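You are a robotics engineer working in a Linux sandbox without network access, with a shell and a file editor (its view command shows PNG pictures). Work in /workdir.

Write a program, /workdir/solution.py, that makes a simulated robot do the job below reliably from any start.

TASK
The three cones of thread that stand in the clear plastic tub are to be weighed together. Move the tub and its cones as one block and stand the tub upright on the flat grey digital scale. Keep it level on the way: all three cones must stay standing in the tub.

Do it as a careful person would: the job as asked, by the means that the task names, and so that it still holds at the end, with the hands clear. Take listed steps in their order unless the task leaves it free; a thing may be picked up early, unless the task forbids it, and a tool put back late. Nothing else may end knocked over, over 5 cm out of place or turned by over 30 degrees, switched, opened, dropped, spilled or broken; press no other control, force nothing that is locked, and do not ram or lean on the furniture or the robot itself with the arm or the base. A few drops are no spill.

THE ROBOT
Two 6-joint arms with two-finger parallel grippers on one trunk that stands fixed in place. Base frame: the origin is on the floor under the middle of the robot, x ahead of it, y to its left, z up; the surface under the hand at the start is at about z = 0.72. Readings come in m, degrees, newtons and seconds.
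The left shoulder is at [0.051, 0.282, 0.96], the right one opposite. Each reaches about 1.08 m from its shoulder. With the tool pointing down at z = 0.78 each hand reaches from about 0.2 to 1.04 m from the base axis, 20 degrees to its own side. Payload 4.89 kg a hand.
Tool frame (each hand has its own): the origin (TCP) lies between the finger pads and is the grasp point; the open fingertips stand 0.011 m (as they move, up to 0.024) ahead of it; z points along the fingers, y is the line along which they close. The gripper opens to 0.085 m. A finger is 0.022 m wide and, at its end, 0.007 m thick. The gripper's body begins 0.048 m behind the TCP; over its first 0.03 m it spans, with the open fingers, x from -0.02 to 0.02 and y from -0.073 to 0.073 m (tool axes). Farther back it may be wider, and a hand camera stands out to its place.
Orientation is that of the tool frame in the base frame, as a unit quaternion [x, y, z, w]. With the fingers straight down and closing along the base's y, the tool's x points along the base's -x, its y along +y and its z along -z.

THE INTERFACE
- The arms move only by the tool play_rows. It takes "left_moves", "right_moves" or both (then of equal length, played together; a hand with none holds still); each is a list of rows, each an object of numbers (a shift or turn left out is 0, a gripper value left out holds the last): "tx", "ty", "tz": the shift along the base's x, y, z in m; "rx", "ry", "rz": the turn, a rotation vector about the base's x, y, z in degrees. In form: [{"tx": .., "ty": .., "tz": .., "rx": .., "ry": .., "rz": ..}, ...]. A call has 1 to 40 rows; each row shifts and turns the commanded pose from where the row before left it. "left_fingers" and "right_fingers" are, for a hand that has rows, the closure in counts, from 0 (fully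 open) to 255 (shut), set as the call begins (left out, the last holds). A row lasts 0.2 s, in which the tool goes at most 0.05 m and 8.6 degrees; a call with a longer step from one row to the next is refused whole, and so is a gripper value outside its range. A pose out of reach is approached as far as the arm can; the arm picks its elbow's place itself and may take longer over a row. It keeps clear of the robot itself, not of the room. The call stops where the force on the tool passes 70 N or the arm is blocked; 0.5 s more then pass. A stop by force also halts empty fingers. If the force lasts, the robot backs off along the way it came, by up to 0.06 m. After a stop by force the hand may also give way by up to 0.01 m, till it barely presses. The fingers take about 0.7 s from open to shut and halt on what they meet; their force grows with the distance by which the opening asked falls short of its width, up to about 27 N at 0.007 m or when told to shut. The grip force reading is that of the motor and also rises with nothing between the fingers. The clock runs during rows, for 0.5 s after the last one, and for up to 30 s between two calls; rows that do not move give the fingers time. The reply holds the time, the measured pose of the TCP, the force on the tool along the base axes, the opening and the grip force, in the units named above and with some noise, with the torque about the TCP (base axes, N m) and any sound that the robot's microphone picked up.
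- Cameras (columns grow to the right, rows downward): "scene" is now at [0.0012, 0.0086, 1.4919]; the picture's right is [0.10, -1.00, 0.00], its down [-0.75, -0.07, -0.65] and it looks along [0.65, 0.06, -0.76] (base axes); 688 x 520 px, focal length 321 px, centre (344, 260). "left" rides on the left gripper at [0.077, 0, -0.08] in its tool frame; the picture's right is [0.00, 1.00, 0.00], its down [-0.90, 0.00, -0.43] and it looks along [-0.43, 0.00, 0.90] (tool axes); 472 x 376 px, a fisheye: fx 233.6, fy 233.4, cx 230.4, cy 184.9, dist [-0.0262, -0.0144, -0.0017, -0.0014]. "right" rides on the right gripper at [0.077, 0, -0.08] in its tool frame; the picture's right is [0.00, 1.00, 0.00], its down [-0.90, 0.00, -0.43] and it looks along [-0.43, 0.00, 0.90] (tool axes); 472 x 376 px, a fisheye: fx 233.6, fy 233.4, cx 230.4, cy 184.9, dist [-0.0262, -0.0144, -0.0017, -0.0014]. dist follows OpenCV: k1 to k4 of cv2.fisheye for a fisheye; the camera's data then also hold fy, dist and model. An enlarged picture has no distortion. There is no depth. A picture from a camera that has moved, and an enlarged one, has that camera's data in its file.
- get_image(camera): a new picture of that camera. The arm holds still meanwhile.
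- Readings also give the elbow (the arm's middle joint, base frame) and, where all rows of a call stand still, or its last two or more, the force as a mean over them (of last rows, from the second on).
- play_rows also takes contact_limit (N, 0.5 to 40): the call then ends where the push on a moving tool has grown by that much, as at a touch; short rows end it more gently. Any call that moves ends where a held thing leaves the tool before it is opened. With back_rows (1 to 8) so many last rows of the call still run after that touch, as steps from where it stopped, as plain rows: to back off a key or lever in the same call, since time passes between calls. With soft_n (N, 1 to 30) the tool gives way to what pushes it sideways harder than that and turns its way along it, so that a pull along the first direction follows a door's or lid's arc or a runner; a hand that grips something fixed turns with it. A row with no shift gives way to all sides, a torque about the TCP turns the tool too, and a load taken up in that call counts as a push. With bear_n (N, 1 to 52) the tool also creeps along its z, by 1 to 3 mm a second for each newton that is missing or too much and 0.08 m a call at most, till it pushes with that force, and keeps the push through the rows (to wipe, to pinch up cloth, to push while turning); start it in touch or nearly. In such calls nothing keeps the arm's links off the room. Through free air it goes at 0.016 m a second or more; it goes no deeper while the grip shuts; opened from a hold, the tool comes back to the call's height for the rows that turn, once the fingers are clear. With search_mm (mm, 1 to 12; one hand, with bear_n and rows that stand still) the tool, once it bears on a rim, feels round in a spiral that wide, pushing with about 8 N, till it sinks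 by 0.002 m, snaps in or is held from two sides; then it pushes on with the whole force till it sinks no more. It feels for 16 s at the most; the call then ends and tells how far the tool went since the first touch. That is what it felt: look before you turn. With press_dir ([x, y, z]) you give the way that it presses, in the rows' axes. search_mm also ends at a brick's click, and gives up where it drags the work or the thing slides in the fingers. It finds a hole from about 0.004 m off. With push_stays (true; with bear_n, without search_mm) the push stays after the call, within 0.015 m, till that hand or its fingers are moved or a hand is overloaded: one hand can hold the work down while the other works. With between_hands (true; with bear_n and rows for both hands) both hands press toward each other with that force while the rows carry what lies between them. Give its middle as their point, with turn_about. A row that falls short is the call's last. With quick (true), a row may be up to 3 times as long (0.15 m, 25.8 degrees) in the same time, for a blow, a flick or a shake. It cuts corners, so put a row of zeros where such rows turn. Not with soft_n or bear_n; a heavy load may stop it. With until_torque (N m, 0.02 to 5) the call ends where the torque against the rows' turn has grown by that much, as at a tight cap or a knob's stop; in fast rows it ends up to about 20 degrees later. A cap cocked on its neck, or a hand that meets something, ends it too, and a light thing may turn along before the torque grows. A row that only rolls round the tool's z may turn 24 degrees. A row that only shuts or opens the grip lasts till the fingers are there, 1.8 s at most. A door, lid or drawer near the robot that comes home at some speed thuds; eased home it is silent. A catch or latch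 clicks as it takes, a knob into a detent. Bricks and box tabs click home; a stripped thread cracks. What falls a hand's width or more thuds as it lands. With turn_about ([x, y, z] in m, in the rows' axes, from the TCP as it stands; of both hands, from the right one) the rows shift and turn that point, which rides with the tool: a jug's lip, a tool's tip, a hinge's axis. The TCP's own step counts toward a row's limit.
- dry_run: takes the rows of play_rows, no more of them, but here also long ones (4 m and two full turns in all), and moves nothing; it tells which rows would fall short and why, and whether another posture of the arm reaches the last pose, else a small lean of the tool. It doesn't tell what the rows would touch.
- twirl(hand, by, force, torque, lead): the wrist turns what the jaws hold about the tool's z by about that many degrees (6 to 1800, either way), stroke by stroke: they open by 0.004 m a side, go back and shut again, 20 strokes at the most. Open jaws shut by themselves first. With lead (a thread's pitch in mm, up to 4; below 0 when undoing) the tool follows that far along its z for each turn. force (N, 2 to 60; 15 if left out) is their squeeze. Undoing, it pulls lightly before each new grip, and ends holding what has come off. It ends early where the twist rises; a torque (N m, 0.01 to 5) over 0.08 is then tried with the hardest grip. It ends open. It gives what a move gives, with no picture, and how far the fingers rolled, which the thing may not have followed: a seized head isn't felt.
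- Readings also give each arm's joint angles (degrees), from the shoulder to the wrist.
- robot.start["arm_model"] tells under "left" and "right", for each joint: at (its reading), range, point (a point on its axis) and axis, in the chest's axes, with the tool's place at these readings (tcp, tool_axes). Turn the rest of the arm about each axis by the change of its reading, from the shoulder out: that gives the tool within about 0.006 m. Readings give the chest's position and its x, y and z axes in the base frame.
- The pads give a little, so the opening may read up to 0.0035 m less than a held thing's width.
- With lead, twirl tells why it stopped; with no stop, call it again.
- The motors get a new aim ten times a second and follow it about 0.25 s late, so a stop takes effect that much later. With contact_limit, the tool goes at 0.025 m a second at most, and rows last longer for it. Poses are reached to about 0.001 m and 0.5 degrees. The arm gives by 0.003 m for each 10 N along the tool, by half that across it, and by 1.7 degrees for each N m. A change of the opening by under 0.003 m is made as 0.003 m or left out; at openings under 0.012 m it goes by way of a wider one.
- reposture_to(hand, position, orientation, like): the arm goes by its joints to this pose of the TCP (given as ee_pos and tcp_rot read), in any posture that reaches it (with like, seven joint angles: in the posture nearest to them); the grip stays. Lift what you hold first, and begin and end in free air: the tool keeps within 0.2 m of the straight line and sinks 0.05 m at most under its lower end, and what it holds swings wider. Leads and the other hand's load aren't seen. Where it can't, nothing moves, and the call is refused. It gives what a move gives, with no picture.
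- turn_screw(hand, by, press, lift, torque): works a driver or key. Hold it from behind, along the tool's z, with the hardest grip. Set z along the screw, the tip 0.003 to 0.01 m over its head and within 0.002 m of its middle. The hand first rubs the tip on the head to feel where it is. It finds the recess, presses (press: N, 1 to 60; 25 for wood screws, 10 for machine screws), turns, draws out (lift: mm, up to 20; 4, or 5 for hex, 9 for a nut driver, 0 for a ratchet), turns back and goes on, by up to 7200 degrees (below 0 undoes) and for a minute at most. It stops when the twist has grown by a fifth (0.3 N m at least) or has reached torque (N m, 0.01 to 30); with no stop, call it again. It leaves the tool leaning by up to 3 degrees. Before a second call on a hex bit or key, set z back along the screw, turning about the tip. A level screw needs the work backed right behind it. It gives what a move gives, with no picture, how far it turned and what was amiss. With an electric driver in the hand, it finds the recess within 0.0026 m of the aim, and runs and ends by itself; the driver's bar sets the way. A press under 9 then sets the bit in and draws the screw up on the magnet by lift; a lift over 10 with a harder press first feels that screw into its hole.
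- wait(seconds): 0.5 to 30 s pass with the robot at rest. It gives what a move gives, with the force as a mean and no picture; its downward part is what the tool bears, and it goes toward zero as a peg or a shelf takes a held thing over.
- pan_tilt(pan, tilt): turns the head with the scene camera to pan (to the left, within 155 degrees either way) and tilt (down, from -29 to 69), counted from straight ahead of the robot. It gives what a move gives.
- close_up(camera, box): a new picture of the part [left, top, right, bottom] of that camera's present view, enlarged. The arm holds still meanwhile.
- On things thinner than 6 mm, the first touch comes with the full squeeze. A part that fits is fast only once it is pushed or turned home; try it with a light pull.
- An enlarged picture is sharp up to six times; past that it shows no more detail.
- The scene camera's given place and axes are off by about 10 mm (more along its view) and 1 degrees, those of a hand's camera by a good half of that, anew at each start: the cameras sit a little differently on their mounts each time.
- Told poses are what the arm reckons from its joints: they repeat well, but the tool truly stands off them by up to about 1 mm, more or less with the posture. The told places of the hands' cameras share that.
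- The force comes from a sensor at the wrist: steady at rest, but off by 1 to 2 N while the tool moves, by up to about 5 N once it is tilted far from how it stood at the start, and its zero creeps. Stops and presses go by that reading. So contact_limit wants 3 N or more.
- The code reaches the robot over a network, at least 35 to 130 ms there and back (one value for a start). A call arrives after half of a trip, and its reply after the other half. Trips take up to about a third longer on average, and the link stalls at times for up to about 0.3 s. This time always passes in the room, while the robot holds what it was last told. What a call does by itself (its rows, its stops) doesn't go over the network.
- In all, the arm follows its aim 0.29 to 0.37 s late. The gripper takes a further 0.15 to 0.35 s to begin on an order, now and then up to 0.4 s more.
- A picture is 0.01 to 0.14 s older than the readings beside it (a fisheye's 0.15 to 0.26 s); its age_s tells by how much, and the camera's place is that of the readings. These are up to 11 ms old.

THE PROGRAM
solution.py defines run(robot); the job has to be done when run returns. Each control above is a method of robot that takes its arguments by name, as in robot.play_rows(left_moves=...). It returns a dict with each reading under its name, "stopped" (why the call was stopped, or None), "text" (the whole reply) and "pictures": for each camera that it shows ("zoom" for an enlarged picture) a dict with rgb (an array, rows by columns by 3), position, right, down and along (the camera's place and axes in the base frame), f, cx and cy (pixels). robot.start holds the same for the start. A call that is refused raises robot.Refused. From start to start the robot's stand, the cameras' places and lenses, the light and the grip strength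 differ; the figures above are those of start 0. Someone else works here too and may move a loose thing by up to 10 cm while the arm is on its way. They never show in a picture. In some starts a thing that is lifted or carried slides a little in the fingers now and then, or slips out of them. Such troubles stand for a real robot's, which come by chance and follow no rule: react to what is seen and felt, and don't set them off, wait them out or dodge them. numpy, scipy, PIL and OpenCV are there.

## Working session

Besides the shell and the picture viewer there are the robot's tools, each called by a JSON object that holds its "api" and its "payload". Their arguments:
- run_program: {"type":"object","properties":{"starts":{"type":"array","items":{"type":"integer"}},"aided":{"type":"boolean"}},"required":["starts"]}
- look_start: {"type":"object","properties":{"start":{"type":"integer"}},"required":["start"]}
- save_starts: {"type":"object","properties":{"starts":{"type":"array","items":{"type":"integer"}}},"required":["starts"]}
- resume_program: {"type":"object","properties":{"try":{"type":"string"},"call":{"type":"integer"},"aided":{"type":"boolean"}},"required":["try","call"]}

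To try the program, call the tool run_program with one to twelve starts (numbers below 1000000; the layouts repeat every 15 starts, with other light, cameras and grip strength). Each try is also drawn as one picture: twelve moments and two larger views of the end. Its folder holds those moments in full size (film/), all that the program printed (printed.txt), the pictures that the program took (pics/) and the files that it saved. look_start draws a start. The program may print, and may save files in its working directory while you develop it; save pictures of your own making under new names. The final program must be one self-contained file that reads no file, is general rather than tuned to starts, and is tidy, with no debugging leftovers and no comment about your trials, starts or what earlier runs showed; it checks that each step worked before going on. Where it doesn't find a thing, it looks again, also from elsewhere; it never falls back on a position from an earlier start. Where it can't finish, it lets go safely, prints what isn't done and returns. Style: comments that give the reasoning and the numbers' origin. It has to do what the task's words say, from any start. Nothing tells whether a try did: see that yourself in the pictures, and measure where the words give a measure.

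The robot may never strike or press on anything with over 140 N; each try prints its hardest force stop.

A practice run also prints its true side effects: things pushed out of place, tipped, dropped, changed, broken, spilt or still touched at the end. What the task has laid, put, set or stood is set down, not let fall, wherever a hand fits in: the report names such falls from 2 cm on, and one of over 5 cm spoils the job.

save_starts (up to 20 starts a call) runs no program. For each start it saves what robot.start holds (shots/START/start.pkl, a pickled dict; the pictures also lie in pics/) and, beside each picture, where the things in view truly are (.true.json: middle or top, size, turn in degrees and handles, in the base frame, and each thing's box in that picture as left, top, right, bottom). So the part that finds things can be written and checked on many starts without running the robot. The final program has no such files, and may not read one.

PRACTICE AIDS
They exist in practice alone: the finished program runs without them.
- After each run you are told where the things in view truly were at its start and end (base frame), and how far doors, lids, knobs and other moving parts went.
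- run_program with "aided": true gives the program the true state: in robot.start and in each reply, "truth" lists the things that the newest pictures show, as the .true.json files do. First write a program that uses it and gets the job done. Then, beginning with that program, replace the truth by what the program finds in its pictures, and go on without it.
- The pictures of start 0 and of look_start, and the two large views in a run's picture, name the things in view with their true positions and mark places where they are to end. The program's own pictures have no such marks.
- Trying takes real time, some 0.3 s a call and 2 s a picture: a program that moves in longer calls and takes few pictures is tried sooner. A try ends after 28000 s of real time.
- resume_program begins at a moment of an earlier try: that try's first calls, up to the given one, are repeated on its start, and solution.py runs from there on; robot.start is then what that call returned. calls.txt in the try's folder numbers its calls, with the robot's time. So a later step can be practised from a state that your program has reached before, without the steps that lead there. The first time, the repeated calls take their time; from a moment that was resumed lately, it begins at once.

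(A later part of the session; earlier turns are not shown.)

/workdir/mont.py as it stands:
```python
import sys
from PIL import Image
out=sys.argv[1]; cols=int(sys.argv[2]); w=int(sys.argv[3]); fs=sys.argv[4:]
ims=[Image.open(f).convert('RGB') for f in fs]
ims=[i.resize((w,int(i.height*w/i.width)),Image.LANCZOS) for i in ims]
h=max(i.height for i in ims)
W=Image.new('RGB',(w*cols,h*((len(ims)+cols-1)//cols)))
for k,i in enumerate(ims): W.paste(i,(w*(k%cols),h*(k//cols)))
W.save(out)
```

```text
     end tub [0.693, 0.156, 0.794] 135.0 tilt 0 [0.738, 0.85] pan [0.692, 0.154, 0.738] -45.0 cones [0, 0, 0]

start 3: the program ran to its end; ended at 37 s after 21 calls; force stops 0; side effects: none; picture: runs/007_start3/film.png
truly, at the start (base frame, m): closet tub middle [0.877, -0.184, 0.776], turned 45.0 degrees; parcel scale pan top [0.656, 0.119, 0.738], turned -45.0 degrees; parcel scale middle [0.643, 0.106, 0.729], turned -45.0 degrees; parcel scale tare button middle [0.622, 0.006, 0.739], slid to -0.0 (shut 0.0, open 0.002); cash box key middle [0.891, 0.329, 0.752], turned to 90.0 degrees (shut 0.0, open 90.0); rolled socks middle [0.7, 0.46, 0.75], turned -25.0 degrees; rubber stamp middle [0.94, 0.177, 0.759], turned -40.0 degrees; cone of thread middle [0.827, -0.233, 0.766], turned -45.0 degrees; cash box lid middle [0.953, 0.387, 0.796], turned to -0.0 degrees (shut 0.0, open 105.0); cone of thread middle [0.877, -0.184, 0.772], turned -45.0 degrees; folded baby t-shirt middle [0.47, 0.456, 0.729], turned -44.0 degrees; cash box middle [0.955, 0.389, 0.746], turned -45.0 degrees; battery desk lamp middle [0.785, 0.559, 0.948], turned -45.0 degrees; ink pad middle [1.035, 0.116, 0.728], turned -45.0 degrees
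truly, at the end (base frame, m): closet tub middle [0.659, 0.121, 0.794], turned 135.0 degrees; parcel scale pan top [0.656, 0.119, 0.738], turned -45.0 degrees; cone of thread middle [0.658, 0.121, 0.79], turned 45.0 degrees; parcel scale tare button middle [0.622, 0.006, 0.739], slid to -0.0 (shut 0.0, open 0.002); cone of thread middle [0.708, 0.071, 0.784], turned 45.0 degrees; cone of thread middle [0.609, 0.171, 0.784], turned 45.0 degrees; parcel scale middle [0.643, 0.106, 0.729], turned -45.0 degrees; folded baby t-shirt middle [0.47, 0.456, 0.729], turned -44.0 degrees; rubber stamp middle [0.94, 0.177, 0.759], turned -40.0 degrees; rolled socks middle [0.7, 0.46, 0.75], turned -25.0 degrees; cash box key middle [0.891, 0.329, 0.752], turned to 90.0 degrees (shut 0.0, open 90.0)
truly, parts that move: parcel scale tare button slides from 0 (shut) to 2 (open) mm: -0 at the start, -0 to -0 on the way, -0 at the end; cash box key turns from 0 (shut) to 90 (open) degrees: 90 at the start, 90 to 90 on the way, 90 at the end; cash box lid turns from 0 (shut) to 105 (open) degrees: -0 at the start, -0 to -0 on the way, -0 at the end; ink pad lid turns from 0 (shut) to 180 (open) degrees: 180 at the start, 180 to 180 on the way, 180 at the end
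park l 2.5 None [0.4203, 0.3595, 1.0498] [0.3, -0.4, -0.3] [0.07, 0.05, 0.03] 0.0852 0.0
hover r 5.1 None [0.8025, -0.1088, 0.8871] [-0.6, -0.3, 0.3] [0.04, -0.12, 0.03] 0.0524 0.0
     hover tub [0.877, -0.184, 0.776] 45.0 tilt 0 [0.72, 0.832] pan [0.656, 0.119, 0.738] -45.0 cones [0, 0, 0]
descend r 10.0 None [0.8149, -0.1213, 0.7895] [-0.7, -0.2, 0.6] [0.04, -0.1, 0.02] 0.0524 0.1
     down tub [0.877, -0.184, 0.776] 45.0 tilt 0 [0.72, 0.832] pan [0.656, 0.119, 0.738] -45.0 cones [0, 0, 0]
shut r 12.2 None [0.8149, -0.1212, 0.7895] [0.7, -0.8, 0.3] [0.08, -0.24, 0.09] 0.012 20.1
lift r 14.8 None [0.8147, -0.1217, 0.824] [-0.4, -0.4, -5.7] [0.39, 0.26, 0.0] 0.012 20.4
     lift tub [0.878, -0.186, 0.81] 45.0 tilt 0 [0.754, 0.867] pan [0.656, 0.119, 0.738] -45.0 cones [0, 0, 0]
carry r 18.0 None [0.7406, -0.074, 0.8241] [0.6, -0.2, -4.9] [0.23, 0.5, 0.0] 0.0132 20.1
     carry tub [0.82, -0.108, 0.797] 67.0 tilt 6 [0.729, 0.866] pan [0.656, 0.119, 0.738] -45.0 cones [6, 6, 6]
carry r 21.3 None [0.6783, -0.0323, 0.8245] [1.2, 0.2, -4.6] [0.01, 0.63, -0.02] 0.0132 19.8
     carry tub [0.765, -0.033, 0.797] 90.0 tilt 6 [0.728, 0.866] pan [0.656, 0.119, 0.738] -45.0 cones [6, 6, 6]
carry r 24.5 None [0.6302, 0.0099, 0.8244] [1.5, 0.6, -3.3] [-0.16, 0.47, -0.07] 0.0128 19.9
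     carry tub [0.712, 0.043, 0.8] 112.0 tilt 4 [0.735, 0.865] pan [0.656, 0.119, 0.738] -45.0 cones [4, 4, 4]
carry r 27.8 None [0.594, 0.0573, 0.8246] [0.5, 0.6, -3.7] [-0.37, 0.36, -0.02] 0.0128 20.6
     carry tub [0.657, 0.119, 0.8] 135.0 tilt 4 [0.735, 0.865] pan [0.656, 0.119, 0.738] -45.0 cones [4, 4, 4]
lower r 30.1 None [0.5943, 0.0566, 0.8117] [-1.7, -1.3, 10.2] [0.21, -0.09, 0.01] 0.0116 20.5
     low tub [0.659, 0.121, 0.794] 135.0 tilt 0 [0.738, 0.85] pan [0.656, 0.119, 0.738] -45.0 cones [0, 0, 0]
open r 33.4 None [0.5942, 0.0565, 0.8118] [0.8, 0.4, 1.1] [-0.09, 0.12, 0.01] 0.0512 0.0
out r 36.7 None [0.5826, 0.0451, 0.9042] [1.1, 0.5, 0.8] [-0.08, 0.15, -0.01] 0.0512 0.2
     end tub [0.659, 0.121, 0.794] 135.0 tilt 0 [0.738, 0.85] pan [0.656, 0.119, 0.738] -45.0 cones [0, 0, 0]

start 4: the program ran to its end; ended at 34 s after 21 calls; force stops 0; side effects: none; picture: runs/007_start4/film.png
truly, at the start (base frame, m): closet tub middle [0.948, -0.113, 0.776], turned 45.0 degrees; parcel scale pan top [0.727, 0.19, 0.738], turned -45.0 degrees; parcel scale middle [0.714, 0.177, 0.729], turned -45.0 degrees; parcel scale tare button middle [0.692, 0.077, 0.739], slid to -0.0 (shut 0.0, open 0.002); folded baby t-shirt middle [0.541, 0.527, 0.729], turned -44.0 degrees; cone of thread middle [0.898, -0.162, 0.766], turned -45.0 degrees
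truly, at the end (base frame, m): closet tub middle [0.729, 0.191, 0.794], turned 135.0 degrees; parcel scale pan top [0.727, 0.19, 0.738], turned -45.0 degrees; cone of thread middle [0.728, 0.191, 0.79], turned 45.0 degrees; parcel scale tare button middle [0.692, 0.077, 0.739], slid to -0.0 (shut 0.0, open 0.002); cone of thread middle [0.778, 0.142, 0.784], turned 45.0 degrees; cone of thread middle [0.679, 0.241, 0.784], turned 45.0 degrees; parcel scale middle [0.714, 0.177, 0.729], turned -45.0 degrees; folded baby t-shirt middle [0.541, 0.527, 0.729], turned -44.0 degrees; rubber stamp middle [1.011, 0.248, 0.759], turned -40.0 degrees; cash box key middle [0.962, 0.4, 0.752], turned to 90.0 degrees (shut 0.0, open 90.0)
truly, parts that move: parcel scale tare button slides from 0 (shut) to 2 (open) mm: -0 at the start, -0 to -0 on the way, -0 at the end; ink pad lid turns from 0 (shut) to 180 (open) degrees: 180 at the start, 180 to 180 on the way, 180 at the end; cash box key turns from 0 (shut) to 90 (open) degrees: 90 at the start, 90 to 90 on the way, 90 at the end
park l 1.7 None [0.4197, 0.3592, 1.0495] [0.3, 0.1, 0.0] [0.0, 0.04, -0.01] 0.0852 0.1
hover r 4.5 None [0.8735, -0.0391, 0.8879] [-0.4, 0.1, 0.1] [-0.01, -0.1, -0.02] 0.0524 0.1
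     hover tub [0.948, -0.113, 0.776] 45.0 tilt 0 [0.72, 0.832] pan [0.727, 0.19, 0.738] -45.0 cones [0, 0, 0]
descend r 9.3 None [0.8852, -0.051, 0.79] [-0.5, 0.3, 0.7] [-0.01, -0.09, 0.02] 0.052 0.0
     down tub [0.948, -0.113, 0.776] 45.0 tilt 0 [0.72, 0.832] pan [0.727, 0.19, 0.738] -45.0 cones [0, 0, 0]
shut r 11.4 None [0.8853, -0.0509, 0.7903] [0.7, -0.4, 0.8] [0.01, -0.35, -0.05] 0.012 29.1
lift r 13.9 None [0.8853, -0.0516, 0.8247] [-0.1, 0.1, -5.4] [0.36, 0.31, -0.02] 0.0116 29.8
     lift tub [0.95, -0.116, 0.812] 45.0 tilt 1 [0.753, 0.87] pan [0.727, 0.19, 0.738] -45.0 cones [1, 1, 1]
carry r 17.0 None [0.8115, -0.0042, 0.8253] [-0.2, 0.2, -5.1] [0.14, 0.4, -0.01] 0.0116 29.4
     carry tub [0.896, -0.039, 0.813] 67.0 tilt 1 [0.754, 0.871] pan [0.727, 0.19, 0.738] -45.0 cones [1, 1, 1]
carry r 20.1 None [0.7497, 0.0383, 0.825] [-0.5, 0.1, -5.1] [-0.01, 0.4, -0.03] 0.0116 29.7
     carry tub [0.841, 0.038, 0.812] 90.0 tilt 1 [0.754, 0.871] pan [0.727, 0.19, 0.738] -45.0 cones [1, 1, 1]
carry r 23.3 None [0.7012, 0.0798, 0.8252] [-0.5, 0.3, -5.4] [-0.23, 0.32, -0.01] 0.0116 29.4
     carry tub [0.785, 0.115, 0.812] 112.0 tilt 1 [0.754, 0.871] pan [0.727, 0.19, 0.738] -45.0 cones [1, 1, 1]
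carry r 26.5 None [0.6643, 0.1272, 0.8248] [-0.5, 0.6, -5.4] [-0.41, 0.22, -0.03] 0.0128 29.2
     carry tub [0.727, 0.19, 0.804] 135.0 tilt 3 [0.742, 0.867] pan [0.727, 0.19, 0.738] -45.0 cones [3, 3, 3]
lower r 28.6 None [0.6648, 0.127, 0.8089] [-1.9, -0.4, 1.3] [0.16, -0.38, -0.07] 0.0116 29.4
     low tub [0.729, 0.192, 0.794] 135.0 tilt 0 [0.738, 0.85] pan [0.727, 0.19, 0.738] -45.0 cones [0, 0, 0]
open r 30.9 None [0.6644, 0.1266, 0.8089] [-0.6, 0.8, 0.2] [-0.13, -0.09, -0.04] 0.0516 0.0
out r 34.2 None [0.653, 0.1152, 0.9052] [-0.8, 0.5, -0.3] [-0.09, -0.14, -0.06] 0.0516 0.0
     end tub [0.729, 0.191, 0.794] 135.0 tilt 0 [0.738, 0.85] pan [0.727, 0.19, 0.738] -45.0 cones [0, 0, 0]

start 5: the program ran to its end; ended at 35 s after 21 calls; force stops 0; side effects: scale was pushed out of place; picture: runs/007_start5/film.png
truly, at the start (base frame, m): closet tub middle [0.912, -0.148, 0.776], turned 45.0 degrees; parcel scale pan top [0.692, 0.154, 0.738], turned -45.0 degrees; parcel scale middle [0.679, 0.141, 0.729], turned -45.0 degrees; cone of thread middle [0.863, -0.198, 0.766], turned -45.0 degrees; parcel scale tare button middle [0.657, 0.042, 0.739], slid to -0.0 (shut 0.0, open 0.002); rolled socks middle [0.735, 0.495, 0.75], turned -25.0 degrees; folded baby t-shirt middle [0.506, 0.491, 0.729], turned -44.0 degrees; cone of thread middle [0.912, -0.148, 0.772], turned -45.0 degrees; cash box key middle [0.926, 0.364, 0.752], turned to 90.0 degrees (shut 0.0, open 90.0)
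truly, at the end (base frame, m): closet tub middle [0.658, 0.113, 0.776], turned 132.0 degrees; parcel scale pan top [0.526, 0.277, 0.738], turned -45.0 degrees; cone of thread middle [0.691, 0.143, 0.772], turned 41.0 degrees; cone of thread middle [0.65, 0.199, 0.766], turned 42.0 degrees; cone of thread middle [0.745, 0.097, 0.766], turned 41.0 degrees; parcel scale tare button middle [0.492, 0.165, 0.739], slid to -0.0 (shut 0.0, open 0.002); parcel scale middle [0.514, 0.265, 0.729], turned -45.0 degrees; folded baby t-shirt middle [0.501, 0.498, 0.729], turned -48.0 degrees; rubber stamp middle [0.976, 0.212, 0.759], turned -40.0 degrees; cash box key middle [0.926, 0.364, 0.752], turned to 90.0 degrees (shut 0.0, open 90.0)
truly, parts that move: parcel scale tare button slides from 0 (shut) to 2 (open) mm: -0 at the start, -0 to -0 on the way, -0 at the end; cash box key turns from 0 (shut) to 90 (open) degrees: 90 at the start, 90 to 90 on the way, 90 at the end; ink pad lid turns from 0 (shut) to 180 (open) degrees: 180 at the start, 180 to 180 on the way, 180 at the end
park l 1.9 None [0.4203, 0.3597, 1.0494] [0.0, -0.3, -0.3] [0.07, 0.01, -0.02] 0.0852 0.1
hover r 4.8 None [0.8373, -0.0737, 0.8882] [0.0, -0.3, 0.1] [0.06, -0.02, 0.02] 0.0524 0.0
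     hover tub [0.912, -0.148, 0.776] 45.0 tilt 0 [0.72, 0.832] pan [0.692, 0.154, 0.738] -45.0 cones [0, 0, 0]
descend r 9.5 None [0.8495, -0.0854, 0.79] [-0.2, 0.0, -0.2] [0.0, -0.04, 0.01] 0.0524 0.1
     down tub [0.912, -0.148, 0.776] 45.0 tilt 0 [0.72, 0.832] pan [0.692, 0.154, 0.738] -45.0 cones [0, 0, 0]
shut r 11.5 None [0.8496, -0.0855, 0.7899] [0.7, -0.7, 0.0] [-0.13, -0.07, -0.04] 0.012 30.0
lift r 13.9 None [0.8499, -0.0857, 0.8251] [0.4, -0.3, -3.2] [0.06, -0.11, -0.06] 0.014 28.6
     lift tub [0.912, -0.149, 0.783] 45.0 tilt 5 [0.717, 0.849] pan [0.692, 0.154, 0.738] -45.0 cones [5, 5, 5]
carry r 17.2 None [0.7747, -0.0392, 0.8249] [0.2, 0.0, -5.3] [0.21, 0.46, 0.0] 0.0144 29.3
     carry tub [0.857, -0.073, 0.783] 67.0 tilt 6 [0.717, 0.85] pan [0.692, 0.154, 0.738] -45.0 cones [6, 6, 6]
carry r 20.3 None [0.7141, 0.0015, 0.8251] [1.9, -2.6, -4.1] [0.09, 0.43, -0.15] 0.0144 29.5
     carry tub [0.804, 0.0, 0.785] 89.0 tilt 5 [0.719, 0.851] pan [0.672, 0.17, 0.738] -42.0 cones [5, 5, 5]
carry r 23.5 None [0.6661, 0.0437, 0.8255] [3.3, -2.3, -3.4] [-0.08, 0.26, -0.32] 0.0144 29.6
     carry tub [0.751, 0.075, 0.785] 111.0 tilt 5 [0.716, 0.854] pan [0.597, 0.225, 0.738] -46.0 cones [5, 5, 5]
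carry r 26.6 None [0.6302, 0.0904, 0.8262] [3.6, -2.9, -1.4] [0.02, 0.05, -0.44] 0.014 29.6
     carry tub [0.698, 0.151, 0.787] 133.0 tilt 5 [0.715, 0.859] pan [0.531, 0.273, 0.738] -46.0 cones [5, 5, 5]
lower r 28.8 None [0.6304, 0.0912, 0.81] [2.0, -4.2, 2.9] [0.58, 0.02, -0.17] 0.0136 29.6
     low tub [0.698, 0.156, 0.778] 134.0 tilt 1 [0.719, 0.838] pan [0.527, 0.277, 0.738] -45.0 cones [1, 1, 1]
open r 31.3 None [0.6302, 0.0913, 0.8093] [0.0, -0.3, -1.0] [0.07, 0.01, 0.02] 0.0512 0.1
out r 34.5 None [0.6177, 0.0794, 0.9053] [-0.2, -0.4, 0.4] [0.06, -0.02, 0.0] 0.0516 0.1
     end tub [0.658, 0.113, 0.776] 132.0 tilt 0 [0.72, 0.832] pan [0.526, 0.277, 0.738] -45.0 cones [0, 0, 0]

start 6: the program ran to its end; ended at 36 s after 21 calls; force stops 0; side effects: none; picture: runs/007_start6/film.png
truly, at the start (base frame, m): closet tub middle [0.877, -0.184, 0.776], turned 45.0 degrees; parcel scale pan top [0.656, 0.119, 0.738], turned -45.0 degrees; parcel scale middle [0.643, 0.106, 0.729], turned -45.0 degrees; parcel scale tare button middle [0.622, 0.006, 0.739], slid to -0.0 (shut 0.0, open 0.002); cone of thread middle [0.827, -0.233, 0.766], turned -45.0 degrees; cone of thread middle [0.877, -0.184, 0.772], turned -45.0 degrees; folded baby t-shirt middle [0.47, 0.456, 0.729], turned -44.0 degrees; rolled socks middle [0.7, 0.46, 0.75], turned -25.0 degrees
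truly, at the end (base frame, m): closet tub middle [0.658, 0.122, 0.794], turned 135.0 degrees; parcel scale pan top [0.656, 0.119, 0.738], turned -45.0 degrees; cone of thread middle [0.658, 0.122, 0.79], turned 45.0 degrees; parcel scale tare button middle [0.622, 0.006, 0.739], slid to -0.0 (shut 0.0, open 0.002); cone of thread middle [0.708, 0.073, 0.784], turned 45.0 degrees; cone of thread middle [0.609, 0.172, 0.784], turned 45.0 degrees; parcel scale middle [0.643, 0.106, 0.729], turned -45.0 degrees; folded baby t-shirt middle [0.47, 0.456, 0.729], turned -44.0 degrees; rubber stamp middle [0.94, 0.177, 0.759], turned -40.0 degrees; rolled socks middle [0.7, 0.46, 0.75], turned -25.0 degrees; cash box key middle [0.891, 0.329, 0.752], turned to 90.0 degrees (shut 0.0, open 90.0)
truly, parts that move: parcel scale tare button slides from 0 (shut) to 2 (open) mm: -0 at the start, -0 to -0 on the way, -0 at the end; ink pad lid turns from 0 (shut) to 180 (open) degrees: 180 at the start, 180 to 180 on the way, 180 at the end; cash box key turns from 0 (shut) to 90 (open) degrees: 90 at the start, 90 to 90 on the way, 90 at the end
park l 2.1 None [0.4196, 0.3592, 1.0502] [0.0, -0.1, 0.3] [0.01, 0.0, 0.0] 0.0853 0.1
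hover r 4.7 None [0.8028, -0.1098, 0.8876] [0.8, -0.1, 0.5] [0.03, 0.11, 0.0] 0.0525 0.1
     hover tub [0.877, -0.184, 0.776] 45.0 tilt 0 [0.72, 0.832] pan [0.656, 0.119, 0.738] -45.0 cones [0, 0, 0]
descend r 9.5 None [0.8146, -0.1217, 0.7895] [0.7, 0.1, 1.4] [0.0, 0.12, -0.01] 0.052 0.0
     down tub [0.877, -0.184, 0.776] 45.0 tilt 0 [0.72, 0.832] pan [0.656, 0.119, 0.738] -45.0 cones [0, 0, 0]
shut r 11.7 None [0.8147, -0.1217, 0.7896] [1.3, -0.7, 1.4] [0.04, -0.12, 0.04] 0.012 18.2
lift r 14.2 None [0.8147, -0.122, 0.825] [1.3, 0.2, -5.0] [0.31, 0.5, -0.02] 0.0135 18.1
     lift tub [0.875, -0.183, 0.801] 45.0 tilt 6 [0.735, 0.867] pan [0.656, 0.119, 0.738] -45.0 cones [6, 6, 6]
carry r 17.5 None [0.7405, -0.0741, 0.825] [1.1, 0.2, -4.5] [0.18, 0.59, 0.0] 0.0135 17.6
     carry tub [0.82, -0.107, 0.801] 68.0 tilt 5 [0.735, 0.868] pan [0.656, 0.119, 0.738] -45.0 cones [5, 5, 5]
carry r 20.7 None [0.6782, -0.0321, 0.8247] [0.9, 0.1, -4.8] [0.01, 0.6, -0.01] 0.0135 18.0
     carry tub [0.765, -0.032, 0.801] 90.0 tilt 5 [0.735, 0.867] pan [0.656, 0.119, 0.738] -45.0 cones [5, 5, 5]
carry r 23.9 None [0.6299, 0.0098, 0.8252] [1.4, -0.2, -4.5] [-0.05, 0.52, -0.02] 0.0135 17.7
     carry tub [0.71, 0.043, 0.801] 112.0 tilt 5 [0.735, 0.868] pan [0.656, 0.119, 0.738] -45.0 cones [5, 5, 5]
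carry r 27.1 None [0.5934, 0.0567, 0.8242] [1.3, -0.2, -4.9] [-0.18, 0.48, 0.03] 0.0135 17.5
     carry tub [0.655, 0.118, 0.801] 135.0 tilt 5 [0.735, 0.867] pan [0.656, 0.119, 0.738] -45.0 cones [5, 5, 5]
lower r 29.4 None [0.5939, 0.0571, 0.8087] [0.8, -1.6, 2.6] [0.49, -0.07, -0.07] 0.0115 18.8
     low tub [0.658, 0.122, 0.794] 135.0 tilt 0 [0.738, 0.85] pan [0.656, 0.119, 0.738] -45.0 cones [0, 0, 0]
open r 32.2 None [0.5938, 0.0571, 0.8088] [0.9, -0.4, 0.4] [0.07, 0.15, 0.02] 0.0515 0.1
out r 35.5 None [0.5823, 0.0448, 0.9047] [0.7, -0.5, -0.6] [0.1, 0.1, 0.02] 0.0515 0.0
     end tub [0.658, 0.122, 0.794] 135.0 tilt 0 [0.738, 0.85] pan [0.656, 0.119, 0.738] -45.0 cones [0, 0, 0]

start 7: the program ran to its end; ended at 37 s after 21 calls; force stops 0; side effects: scale was pushed out of place; picture: runs/007_start7/film.png
truly, at the start (base frame, m): closet tub middle [0.948, -0.113, 0.776], turned 45.0 degrees; parcel scale pan top [0.727, 0.19, 0.738], turned -45.0 degrees; cone of thread middle [0.898, -0.163, 0.766], turned -45.0 degrees; parcel scale middle [0.714, 0.177, 0.729], turned -45.0 degrees; rolled socks middle [0.771, 0.53, 0.75], turned -25.0 degrees; cone of thread middle [0.948, -0.113, 0.772], turned -45.0 degrees; folded baby t-shirt middle [0.541, 0.527, 0.729], turned -44.0 degrees; parcel scale tare button middle [0.692, 0.077, 0.739], slid to -0.0 (shut 0.0, open 0.002); cash box key middle [0.962, 0.399, 0.752], turned to 90.0 degrees (shut 0.0, open 90.0); cone of thread middle [0.997, -0.064, 0.766], turned -45.0 degrees; cash box lid middle [1.024, 0.458, 0.796], turned to -0.0 degrees (shut 0.0, open 105.0); rubber stamp middle [1.011, 0.247, 0.759], turned -40.0 degrees; battery desk lamp middle [0.856, 0.63,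 0.948], turned -45.0 degrees
truly, at the end (base frame, m): closet tub middle [0.749, 0.167, 0.776], turned 120.0 degrees; parcel scale pan top [0.58, 0.301, 0.738], turned -38.0 degrees; cone of thread middle [0.745, 0.182, 0.772], turned 30.0 degrees; cone of thread middle [0.785, 0.116, 0.766], turned 30.0 degrees; parcel scale tare button middle [0.56, 0.186, 0.739], slid to -0.0 (shut 0.0, open 0.002); cone of thread middle [0.707, 0.249, 0.766], turned 29.0 degrees; parcel scale middle [0.569, 0.287, 0.729], turned -38.0 degrees; folded baby t-shirt middle [0.541, 0.527, 0.729], turned -44.0 degrees; rubber stamp middle [1.011, 0.247, 0.759], turned -40.0 degrees; cash box key middle [0.962, 0.399, 0.752], turned to 90.0 degrees (shut 0.0, open 90.0)
truly, parts that move: parcel scale tare button slides from 0 (shut) to 2 (open) mm: -0 at the start, -0 to -0 on the way, -0 at the end; cash box key turns from 0 (shut) to 90 (open) degrees: 90 at the start, 90 to 90 on the way, 90 at the end; cash box lid turns from 0 (shut) to 105 (open) degrees: -0 at the start, -0 to -0 on the way, -0 at the end; ink pad lid turns from 0 (shut) to 180 (open) degrees: 180 at the start, 180 to 180 on the way, 180 at the end
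park l 2.1 None [0.4195, 0.3599, 1.0493] [-0.2, -0.2, -0.1] [0.05, -0.02, -0.01] 0.0853 0.1
hover r 4.4 None [0.8733, -0.0382, 0.8873] [-0.4, 0.3, -0.1] [-0.04, -0.06, 0.02] 0.0524 0.1
     hover tub [0.948, -0.113, 0.776] 45.0 tilt 0 [0.72, 0.832] pan [0.727, 0.19, 0.738] -45.0 cones [0, 0, 0]
descend r 9.2 None [0.8856, -0.0503, 0.7894] [-0.2, 0.4, 0.2] [-0.05, -0.02, 0.02] 0.0519 0.0
     down tub [0.948, -0.113, 0.776] 45.0 tilt 0 [0.72, 0.832] pan [0.727, 0.19, 0.738] -45.0 cones [0, 0, 0]
shut r 11.2 None [0.8858, -0.0504, 0.7892] [-0.1, -0.7, 0.0] [0.1, -0.34, 0.05] 0.012 20.7
lift r 13.7 None [0.8861, -0.0509, 0.8264] [0.3, -0.8, -0.5] [0.05, 0.01, 0.0] 0.0148 0.0
     lift tub [0.947, -0.114, 0.784] 45.0 tilt 7 [0.717, 0.852] pan [0.727, 0.19, 0.738] -45.0 cones [7, 7, 7]
carry r 17.7 None [0.8106, -0.0034, 0.8243] [0.2, 0.3, -0.2] [0.05, 0.17, 0.01] 0.0144 20.2
     carry tub [0.894, -0.039, 0.783] 67.0 tilt 5 [0.717, 0.849] pan [0.727, 0.19, 0.738] -45.0 cones [5, 5, 5]
carry r 21.2 None [0.75, 0.0378, 0.8246] [3.2, -2.6, 0.5] [0.04, 0.24, -0.33] 0.0144 19.1
     carry tub [0.84, 0.031, 0.784] 88.0 tilt 5 [0.717, 0.852] pan [0.71, 0.203, 0.738] -42.0 cones [5, 5, 5]
carry r 24.4 None [0.7015, 0.0803, 0.8252] [4.0, -3.4, 0.7] [0.08, 0.16, -0.27] 0.0148 19.4
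     carry tub [0.789, 0.104, 0.786] 108.0 tilt 5 [0.716, 0.857] pan [0.638, 0.255, 0.738] -48.0 cones [5, 5, 5]
carry r 27.5 None [0.6662, 0.1269, 0.8267] [5.1, -4.1, 0.9] [0.08, 0.33, -0.33] 0.0164 20.3
     carry tub [0.751, 0.168, 0.797] 122.0 tilt 11 [0.715, 0.88] pan [0.587, 0.295, 0.738] -40.0 cones [11, 11, 11]
lower r 29.7 None [0.6661, 0.1267, 0.8093] [2.6, -4.5, 2.8] [0.56, 0.12, -0.22] 0.0176 19.6
     low tub [0.749, 0.17, 0.78] 120.0 tilt 2 [0.719, 0.841] pan [0.58, 0.301, 0.738] -38.0 cones [2, 2, 2]
open r 33.4 None [0.6668, 0.1272, 0.8081] [0.3, -0.3, 0.7] [0.02, 0.06, 0.04] 0.0524 0.1
out r 36.7 None [0.6531, 0.116, 0.9051] [0.6, 0.0, 0.3] [0.0, 0.11, 0.01] 0.0524 0.0
     end tub [0.749, 0.167, 0.776] 120.0 tilt 0 [0.72, 0.832] pan [0.58, 0.301, 0.738] -38.0 cones [0, 0, 0]

start 8: the program ran to its end; ended at 35 s after 21 calls; force stops 0; side effects: none; picture: runs/007_start8/film.png
truly, at the start (base frame, m): closet tub middle [0.912, -0.148, 0.776], turned 45.0 degrees; parcel scale pan top [0.691, 0.154, 0.738], turned -45.0 degrees; parcel scale middle [0.679, 0.142, 0.729], turned -45.0 degrees; parcel scale tare button middle [0.657, 0.042, 0.739], slid to -0.0 (shut 0.0, open 0.002); cone of thread middle [0.863, -0.198, 0.766], turned -45.0 degrees; folded baby t-shirt middle [0.505, 0.492, 0.729], turned -44.0 degrees; rolled socks middle [0.735, 0.495, 0.75], turned -25.0 degrees; cone of thread middle [0.912, -0.148, 0.772], turned -45.0 degrees
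truly, at the end (base frame, m): closet tub middle [0.694, 0.156, 0.794], turned 135.0 degrees; parcel scale pan top [0.691, 0.154, 0.738], turned -45.0 degrees; cone of thread middle [0.694, 0.156, 0.79], turned 45.0 degrees; parcel scale tare button middle [0.657, 0.042, 0.739], slid to -0.0 (shut 0.0, open 0.002); cone of thread middle [0.644, 0.206, 0.784], turned 45.0 degrees; cone of thread middle [0.743, 0.107, 0.784], turned 45.0 degrees; parcel scale middle [0.679, 0.142, 0.729], turned -45.0 degrees; folded baby t-shirt middle [0.505, 0.492, 0.729], turned -44.0 degrees; rubber stamp middle [0.976, 0.213, 0.759], turned -40.0 degrees; cash box key middle [0.926, 0.364, 0.752], turned to 90.0 degrees (shut 0.0, open 90.0)
truly, parts that move: parcel scale tare button slides from 0 (shut) to 2 (open) mm: -0 at the start, -0 to -0 on the way, -0 at the end; ink pad lid turns from 0 (shut) to 180 (open) degrees: 180 at the start, 180 to 180 on the way, 180 at the end; cash box key turns from 0 (shut) to 90 (open) degrees: 90 at the start, 90 to 90 on the way, 90 at the end
park l 2.1 None [0.4199, 0.3596, 1.0496] [-0.2, -0.3, -0.1] [0.06, -0.02, 0.0] 0.0853 0.1
hover r 5.0 None [0.8371, -0.074, 0.887] [-1.4, -0.9, 1.3] [0.14, -0.16, 0.04] 0.0521 0.0
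     hover tub [0.912, -0.148, 0.776] 45.0 tilt 0 [0.72, 0.832] pan [0.691, 0.154, 0.738] -45.0 cones [0, 0, 0]
descend r 9.8 None [0.8497, -0.0856, 0.7891] [-1.1, 0.4, 1.7] [-0.03, -0.11, 0.01] 0.0521 0.0
     down tub [0.912, -0.148, 0.776] 45.0 tilt 0 [0.72, 0.832] pan [0.691, 0.154, 0.738] -45.0 cones [0, 0, 0]
shut r 12.0 None [0.8498, -0.0855, 0.7892] [-0.8, -0.6, 1.2] [0.14, -0.4, 0.04] 0.0119 22.8
lift r 14.5 None [0.8497, -0.0861, 0.8238] [-0.9, -0.2, -5.0] [0.36, 0.22, 0.0] 0.0116 22.3
     lift tub [0.914, -0.15, 0.812] 45.0 tilt 1 [0.754, 0.871] pan [0.691, 0.154, 0.738] -45.0 cones [1, 1, 1]
carry r 17.7 None [0.7752, -0.0387, 0.8239] [-0.4, -0.7, -4.5] [0.29, 0.44, 0.02] 0.0116 22.6
     carry tub [0.859, -0.074, 0.812] 67.0 tilt 1 [0.753, 0.871] pan [0.691, 0.154, 0.738] -45.0 cones [1, 1, 1]
carry r 20.9 None [0.7136, 0.0031, 0.824] [0.0, -0.6, -5.1] [0.09, 0.5, 0.02] 0.0116 21.9
     carry tub [0.805, 0.003, 0.812] 90.0 tilt 1 [0.754, 0.87] pan [0.691, 0.154, 0.738] -45.0 cones [1, 1, 1]
carry r 24.1 None [0.665, 0.0446, 0.8238] [0.2, -0.3, -4.2] [-0.14, 0.51, 0.03] 0.0116 22.6
     carry tub [0.749, 0.08, 0.813] 113.0 tilt 1 [0.754, 0.871] pan [0.691, 0.154, 0.738] -45.0 cones [1, 1, 1]
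carry r 27.3 None [0.6288, 0.0913, 0.8244] [0.0, -0.2, -5.2] [-0.33, 0.35, 0.0] 0.0116 22.6
     carry tub [0.693, 0.156, 0.813] 135.0 tilt 1 [0.755, 0.871] pan [0.691, 0.154, 0.738] -45.0 cones [1, 1, 1]
lower r 29.5 None [0.6286, 0.0916, 0.8074] [-2.3, -0.9, 1.0] [0.21, -0.25, -0.01] 0.0116 23.1
     low tub [0.693, 0.156, 0.794] 135.0 tilt 0 [0.738, 0.85] pan [0.691, 0.154, 0.738] -45.0 cones [0, 0, 0]
open r 31.9 None [0.6291, 0.0914, 0.8072] [-0.1, 0.8, -0.2] [-0.13, 0.0, -0.03] 0.0516 0.1
out r 35.3 None [0.6172, 0.0801, 0.9044] [-0.4, 0.4, 0.0] [-0.07, -0.03, -0.03] 0.0516 0.0
     end tub [0.694, 0.156, 0.794] 135.0 tilt 0 [0.738, 0.85] pan [0.691, 0.154, 0.738] -45.0 cones [0, 0, 0]

start 9: the program ran to its end; ended at 35 s after 21 calls; force stops 0; side effects: none; picture: runs/007_start9/film.png
truly, at the start (base frame, m): closet tub middle [0.877, -0.184, 0.776], turned 45.0 degrees; parcel scale pan top [0.656, 0.119, 0.738], turned -45.0 degrees; parcel scale middle [0.643, 0.106, 0.729], turned -45.0 degrees; parcel scale tare button middle [0.622, 0.006, 0.739], slid to -0.0 (shut 0.0, open 0.002); cone of thread middle [0.827, -0.233, 0.766], turned -45.0 degrees; cone of thread middle [0.877, -0.184, 0.772], turned -45.0 degrees; folded baby t-shirt middle [0.47, 0.456, 0.729], turned -44.0 degrees; rolled socks middle [0.7, 0.46, 0.75], turned -25.0 degrees; cone of thread middle [0.926, -0.134, 0.766], turned -45.0 degrees
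truly, at the end (base frame, m): closet tub middle [0.658, 0.122, 0.794], turned 135.0 degrees; parcel scale pan top [0.656, 0.119, 0.738], turned -45.0 degrees; cone of thread middle [0.658, 0.121, 0.79], turned 45.0 degrees; parcel scale tare button middle [0.622, 0.006, 0.739], slid to -0.0 (shut 0.0, open 0.002); cone of thread middle [0.707, 0.072, 0.784], turned 45.0 degrees; cone of thread middle [0.608, 0.171, 0.784], turned 45.0 degrees; parcel scale middle [0.643, 0.106, 0.729], turned -45.0 degrees; folded baby t-shirt middle [0.47, 0.456, 0.729], turned -44.0 degrees; rubber stamp middle [0.94, 0.177, 0.759], turned -40.0 degrees; rolled socks middle [0.7, 0.46, 0.75], turned -25.0 degrees; cash box key middle [0.891, 0.329, 0.752], turned to 90.0 degrees (shut 0.0, open 90.0)
truly, parts that move: parcel scale tare button slides from 0 (shut) to 2 (open) mm: -0 at the start, -0 to -0 on the way, -0 at the end; ink pad lid turns from 0 (shut) to 180 (open) degrees: 180 at the start, 180 to 180 on the way, 180 at the end; cash box key turns from 0 (shut) to 90 (open) degrees: 90 at the start, 90 to 90 on the way, 90 at the end
park l 2.1 None [0.4195, 0.3592, 1.0498] [0.3, 0.1, -0.1] [0.0, 0.04, 0.01] 0.0853 0.0
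hover r 4.9 None [0.8019, -0.1094, 0.8877] [0.8, -0.5, -0.2] [0.06, 0.09, -0.02] 0.0524 0.0
     hover tub [0.877, -0.184, 0.776] 45.0 tilt 0 [0.72, 0.832] pan [0.656, 0.119, 0.738] -45.0 cones [0, 0, 0]
descend r 9.6 None [0.8144, -0.1214, 0.7902] [0.6, -0.1, 0.3] [0.02, 0.08, 0.03] 0.0524 0.0
     down tub [0.877, -0.184, 0.776] 45.0 tilt 0 [0.72, 0.832] pan [0.656, 0.119, 0.738] -45.0 cones [0, 0, 0]
shut r 12.0 None [0.8144, -0.1212, 0.7902] [0.4, -0.3, 0.0] [0.03, -0.16, -0.01] 0.0119 41.0
lift r 14.5 None [0.8141, -0.1218, 0.8247] [1.0, -0.2, -5.6] [0.37, 0.47, -0.02] 0.0116 40.5
     lift tub [0.879, -0.187, 0.814] 45.0 tilt 2 [0.754, 0.874] pan [0.656, 0.119, 0.738] -45.0 cones [2, 2, 2]
carry r 17.6 None [0.7397, -0.0743, 0.8245] [0.3, 0.3, -5.5] [0.21, 0.55, 0.0] 0.0116 40.1
     carry tub [0.825, -0.109, 0.814] 68.0 tilt 2 [0.754, 0.874] pan [0.656, 0.119, 0.738] -45.0 cones [2, 2, 2]
carry r 20.9 None [0.6785, -0.0329, 0.8248] [1.0, -0.3, -6.0] [0.03, 0.61, 0.01] 0.0116 40.3
     carry tub [0.77, -0.033, 0.813] 90.0 tilt 2 [0.754, 0.873] pan [0.656, 0.119, 0.738] -45.0 cones [2, 2, 2]
carry r 24.0 None [0.6297, 0.0091, 0.8247] [0.7, 0.3, -5.5] [-0.22, 0.55, -0.02] 0.0116 40.0
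     carry tub [0.714, 0.044, 0.813] 113.0 tilt 2 [0.754, 0.872] pan [0.656, 0.119, 0.738] -45.0 cones [2, 2, 2]
carry r 27.3 None [0.5933, 0.0563, 0.8248] [0.1, -0.4, -5.5] [-0.29, 0.35, -0.01] 0.0116 40.1
     carry tub [0.658, 0.121, 0.813] 135.0 tilt 2 [0.754, 0.873] pan [0.656, 0.119, 0.738] -45.0 cones [2, 2, 2]
lower r 29.5 None [0.5937, 0.0569, 0.8082] [-0.9, -1.0, 0.9] [0.75, 0.16, 0.24] 0.0116 40.4
     low tub [0.658, 0.121, 0.794] 135.0 tilt 0 [0.738, 0.85] pan [0.656, 0.119, 0.738] -45.0 cones [0, 0, 0]
open r 31.8 None [0.5935, 0.0566, 0.8082] [0.0, 0.2, -0.2] [-0.03, 0.0, -0.01] 0.0513 0.1
out r 35.1 None [0.5817, 0.045, 0.9051] [0.5, -0.3, -0.8] [0.05, 0.05, -0.03] 0.0513 0.0
     end tub [0.658, 0.122, 0.794] 135.0 tilt 0 [0.738, 0.85] pan [0.656, 0.119, 0.738] -45.0 cones [0, 0, 0]

start 10: the program ran to its end; ended at 34 s after 21 calls; force stops 0; side effects: none; picture: runs/007_start10/film.png
truly, at the start (base frame, m): closet tub middle [0.948, -0.113, 0.776], turned 45.0 degrees; parcel scale pan top [0.727, 0.19, 0.738], turned -45.0 degrees; parcel scale middle [0.714, 0.177, 0.729], turned -45.0 degrees; folded baby t-shirt middle [0.541, 0.527, 0.729], turned -44.0 degrees; cone of thread middle [0.898, -0.163, 0.766], turned -45.0 degrees; parcel scale tare button middle [0.692, 0.077, 0.739], slid to -0.0 (shut 0.0, open 0.002); rolled socks middle [0.771, 0.53, 0.75], turned -25.0 degrees; cone of thread middle [0.948, -0.113, 0.772], turned -45.0 degrees
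truly, at the end (base frame, m): closet tub middle [0.728, 0.192, 0.794], turned 135.0 degrees; parcel scale pan top [0.727, 0.19, 0.738], turned -45.0 degrees; cone of thread middle [0.728, 0.192, 0.79], turned 45.0 degrees; parcel scale tare button middle [0.692, 0.077, 0.739], slid to -0.0 (shut 0.0, open 0.002); cone of thread middle [0.678, 0.242, 0.784], turned 45.0 degrees; cone of thread middle [0.778, 0.143, 0.784], turned 45.0 degrees; parcel scale middle [0.714, 0.177, 0.729], turned -45.0 degrees; folded baby t-shirt middle [0.541, 0.527, 0.729], turned -44.0 degrees; rubber stamp middle [1.011, 0.247, 0.759], turned -40.0 degrees; cash box key middle [0.962, 0.399, 0.752], turned to 90.0 degrees (shut 0.0, open 90.0)
truly, parts that move: parcel scale tare button slides from 0 (shut) to 2 (open) mm: -0 at the start, -0 to -0 on the way, -0 at the end; ink pad lid turns from 0 (shut) to 180 (open) degrees: 180 at the start, 180 to 180 on the way, 180 at the end; cash box key turns from 0 (shut) to 90 (open) degrees: 90 at the start, 90 to 90 on the way, 90 at the end
park l 1.6 None [0.4194, 0.3597, 1.0499] [0.8, 0.0, -0.4] [0.01, 0.09, -0.01] 0.0851 0.2
hover r 4.5 None [0.8741, -0.038, 0.887] [0.2, -0.3, 0.3] [0.04, 0.05, 0.01] 0.0518 0.1
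     hover tub [0.948, -0.113, 0.776] 45.0 tilt 0 [0.72, 0.832] pan [0.727, 0.19, 0.738] -45.0 cones [0, 0, 0]
descend r 9.3 None [0.8854, -0.0505, 0.7898] [0.4, -0.1, 0.2] [0.04, 0.06, 0.0] 0.0525 0.0
     down tub [0.948, -0.113, 0.776] 45.0 tilt 0 [0.72, 0.832] pan [0.727, 0.19, 0.738] -45.0 cones [0, 0, 0]
shut r 11.4 None [0.8857, -0.0507, 0.7896] [0.4, 0.5, 0.1] [0.08, -0.16, 0.01] 0.0122 35.3
lift r 13.8 None [0.886, -0.0507, 0.8241] [0.1, -0.4, -5.6] [0.42, 0.35, -0.01] 0.0115 35.5
     lift tub [0.95, -0.114, 0.813] 45.0 tilt 2 [0.754, 0.872] pan [0.727, 0.19, 0.738] -45.0 cones [2, 2, 2]
carry r 16.9 None [0.8111, -0.0035, 0.8246] [0.2, -0.3, -5.9] [0.24, 0.47, -0.01] 0.0115 35.5
     carry tub [0.894, -0.038, 0.813] 68.0 tilt 2 [0.754, 0.873] pan [0.727, 0.19, 0.738] -45.0 cones [2, 2, 2]
carry r 20.1 None [0.7499, 0.0384, 0.8243] [-0.2, 0.2, -5.9] [0.0, 0.44, -0.01] 0.0115 35.4
     carry tub [0.84, 0.038, 0.813] 90.0 tilt 1 [0.754, 0.872] pan [0.727, 0.19, 0.738] -45.0 cones [1, 1, 1]
carry r 23.2 None [0.7004, 0.0807, 0.8249] [0.2, 0.0, -5.5] [-0.16, 0.46, 0.01] 0.0115 35.9
     carry tub [0.784, 0.116, 0.813] 112.0 tilt 2 [0.754, 0.872] pan [0.727, 0.19, 0.738] -45.0 cones [2, 2, 2]
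carry r 26.3 None [0.6648, 0.1271, 0.8241] [-0.1, -0.1, -5.5] [-0.34, 0.34, 0.0] 0.0115 35.2
     carry tub [0.728, 0.192, 0.812] 135.0 tilt 1 [0.754, 0.871] pan [0.727, 0.19, 0.738] -45.0 cones [1, 1, 1]
lower r 28.4 None [0.6649, 0.1277, 0.8078] [-0.4, 0.7, -1.0] [0.08, -0.4, 0.14] 0.0115 35.4
     low tub [0.728, 0.193, 0.794] 135.0 tilt 0 [0.738, 0.85] pan [0.727, 0.19, 0.738] -45.0 cones [0, 0, 0]
open r 30.9 None [0.6646, 0.1276, 0.8078] [-0.1, 0.0, -0.4] [0.02, -0.01, 0.03] 0.0512 0.0
out r 34.1 None [0.6529, 0.116, 0.9043] [-0.2, -0.1, -0.5] [0.03, -0.05, 0.01] 0.0512 0.0
     end tub [0.728, 0.192, 0.794] 135.0 tilt 0 [0.738, 0.85] pan [0.727, 0.19, 0.738] -45.0 cones [0, 0, 0]

start 11: the program ran to its end; ended at 36 s after 21 calls; force stops 0; side effects: none; picture: runs/007_start11/film.png
truly, at the start (base frame, m): closet tub middle [0.912, -0.148, 0.776], turned 45.0 degrees; parcel scale pan top [0.692, 0.154, 0.738], turned -45.0 degrees; rolled socks middle [0.735, 0.495, 0.75], turned -25.0 degrees; parcel scale middle [0.679, 0.141, 0.729], turned -45.0 degrees; cash box key middle [0.926, 0.364, 0.752], turned to 90.0 degrees (shut 0.0, open 90.0); cash box lid middle [0.988, 0.422, 0.796], turned to -0.0 degrees (shut 0.0, open 105.0); folded baby t-shirt middle [0.506, 0.491, 0.729], turned -44.0 degrees; parcel scale tare button middle [0.657, 0.042, 0.739], slid to -0.0 (shut 0.0, open 0.002); cone of thread middle [0.863, -0.198, 0.766], turned -45.0 degrees; rubber stamp middle [0.976, 0.212, 0.759], turned -40.0 degrees; battery desk lamp middle [0.821, 0.594, 0.948], turned -45.0 degrees; cash box middle [0.99, 0.424, 0.746], turned -45.0 degrees; cone of thread middle [0.912, -0.148, 0.772], turned -45.0 degrees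; battery desk lamp switch middle [0.905, 0.612, 0.742], slid to -0.0 (shut 0.0, open 0.002); iron heat dial middle [0.7, 0.714, 0.81], turned to 0.0 degrees (shut 0.0, open 270.0)
truly, at the end (base frame, m): closet tub middle [0.692, 0.156, 0.794], turned 135.0 degrees; parcel scale pan top [0.692, 0.154, 0.738], turned -45.0 degrees; cone of thread middle [0.692, 0.156, 0.79], turned 45.0 degrees; parcel scale tare button middle [0.657, 0.042, 0.739], slid to -0.0 (shut 0.0, open 0.002); cone of thread middle [0.742, 0.107, 0.784], turned 45.0 degrees; cone of thread middle [0.643, 0.206, 0.784], turned 45.0 degrees; parcel scale middle [0.679, 0.141, 0.729], turned -45.0 degrees; folded baby t-shirt middle [0.506, 0.491, 0.729], turned -44.0 degrees; rubber stamp middle [0.976, 0.212, 0.759], turned -40.0 degrees; cash box key middle [0.926, 0.364, 0.752], turned to 90.0 degrees (shut 0.0, open 90.0)
truly, parts that move: cash box key turns from 0 (shut) to 90 (open) degrees: 90 at the start, 90 to 90 on the way, 90 at the end; cash box lid turns from 0 (shut) to 105 (open) degrees: -0 at the start, -0 to -0 on the way, -0 at the end; parcel scale tare button slides from 0 (shut) to 2 (open) mm: -0 at the start, -0 to -0 on the way, -0 at the end; battery desk lamp switch slides from 0 (shut) to 2 (open) mm: -0 at the start, -0 to -0 on the way, -0 at the end; iron heat dial turns from 0 (shut) to 270 (open) degrees: 0 at the start, 0 to 0 on the way, 0 at the end; ink pad lid turns from 0 (shut) to 180 (open) degrees: 180 at the start, 180 to 180 on the way, 180 at the end
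park l 2.5 None [0.4195, 0.3599, 1.05] [0.5, -0.4, -0.2] [0.08, 0.1, -0.02] 0.0851 0.0
hover r 5.4 None [0.8367, -0.0728, 0.8881] [0.3, 0.0, 0.8] [0.03, 0.08, 0.01] 0.0525 0.2
     hover tub [0.912, -0.148, 0.776] 45.0 tilt 0 [0.72, 0.832] pan [0.692, 0.154, 0.738] -45.0 cones [0, 0, 0]
descend r 10.1 None [0.8488, -0.0849, 0.7901] [-0.2, -0.1, 0.9] [0.04, 0.01, 0.02] 0.0525 0.1
     down tub [0.912, -0.148, 0.776] 45.0 tilt 0 [0.72, 0.832] pan [0.692, 0.154, 0.738] -45.0 cones [0, 0, 0]
shut r 12.0 None [0.8491, -0.0852, 0.7901] [1.1, -0.4, 1.5] [-0.29, 0.2, -0.11] 0.0122 18.5
lift r 14.5 None [0.8489, -0.0856, 0.8252] [0.2, 0.1, -4.5] [0.35, 0.39, -0.02] 0.0134 18.3
     lift tub [0.91, -0.147, 0.801] 45.0 tilt 6 [0.734, 0.867] pan [0.692, 0.154, 0.738] -45.0 cones [6, 6, 6]
carry r 17.6 None [0.7744, -0.0384, 0.8247] [0.3, 0.4, -4.8] [0.11, 0.48, -0.01] 0.0134 17.7
     carry tub [0.855, -0.072, 0.801] 68.0 tilt 5 [0.735, 0.867] pan [0.692, 0.154, 0.738] -45.0 cones [5, 5, 5]
carry r 20.8 None [0.7135, 0.0034, 0.8252] [-0.2, 0.6, -4.2] [-0.07, 0.48, -0.03] 0.0134 17.9
     carry tub [0.8, 0.003, 0.801] 90.0 tilt 6 [0.735, 0.867] pan [0.692, 0.154, 0.738] -45.0 cones [6, 6, 6]
carry r 24.0 None [0.6651, 0.0454, 0.8251] [-0.8, 1.4, -4.7] [-0.33, 0.31, -0.04] 0.0134 18.4
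     carry tub [0.745, 0.078, 0.801] 113.0 tilt 5 [0.735, 0.867] pan [0.692, 0.154, 0.738] -45.0 cones [5, 5, 5]
carry r 27.1 None [0.6288, 0.092, 0.8252] [-0.6, -0.4, -4.0] [-0.25, 0.22, -0.03] 0.0134 17.9
     carry tub [0.69, 0.153, 0.801] 135.0 tilt 5 [0.735, 0.867] pan [0.692, 0.154, 0.738] -45.0 cones [5, 5, 5]
lower r 29.2 None [0.6287, 0.0922, 0.8089] [0.2, 0.5, 2.8] [0.13, 0.03, 0.08] 0.0115 18.7
     low tub [0.693, 0.157, 0.794] 135.0 tilt 0 [0.738, 0.85] pan [0.692, 0.154, 0.738] -45.0 cones [0, 0, 0]
open r 32.2 None [0.6282, 0.0919, 0.809] [-0.5, 0.3, 0.3] [-0.06, -0.07, -0.02] 0.0515 0.1
out r 35.5 None [0.6176, 0.0806, 0.9056] [-0.5, 0.9, -0.1] [-0.13, -0.09, -0.05] 0.0515 0.1
     end tub [0.692, 0.156, 0.794] 135.0 tilt 0 [0.738, 0.85] pan [0.692, 0.154, 0.738] -45.0 cones [0, 0, 0]
```

```bash
cd /workdir; L=""; for s in 7 5 3 6; do L="$L $(ls runs/007_start$s/pics/*right.png | sed -n '2,5p')"; done; python3 mont.py pics/a.png 4 400 $L; cat runs/007_start7/calls.txt | head -12
```

```text
1 2.1 s play_rows
2 4.4 s play_rows
3 4.5 s get_image
4 9.2 s play_rows
5 9.2 s get_image
6 11.2 s play_rows
7 13.7 s play_rows
8 13.7 s get_image
9 17.7 s play_rows
10 17.8 s get_image
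11 21.2 s play_rows
12 21.2 s get_image
```

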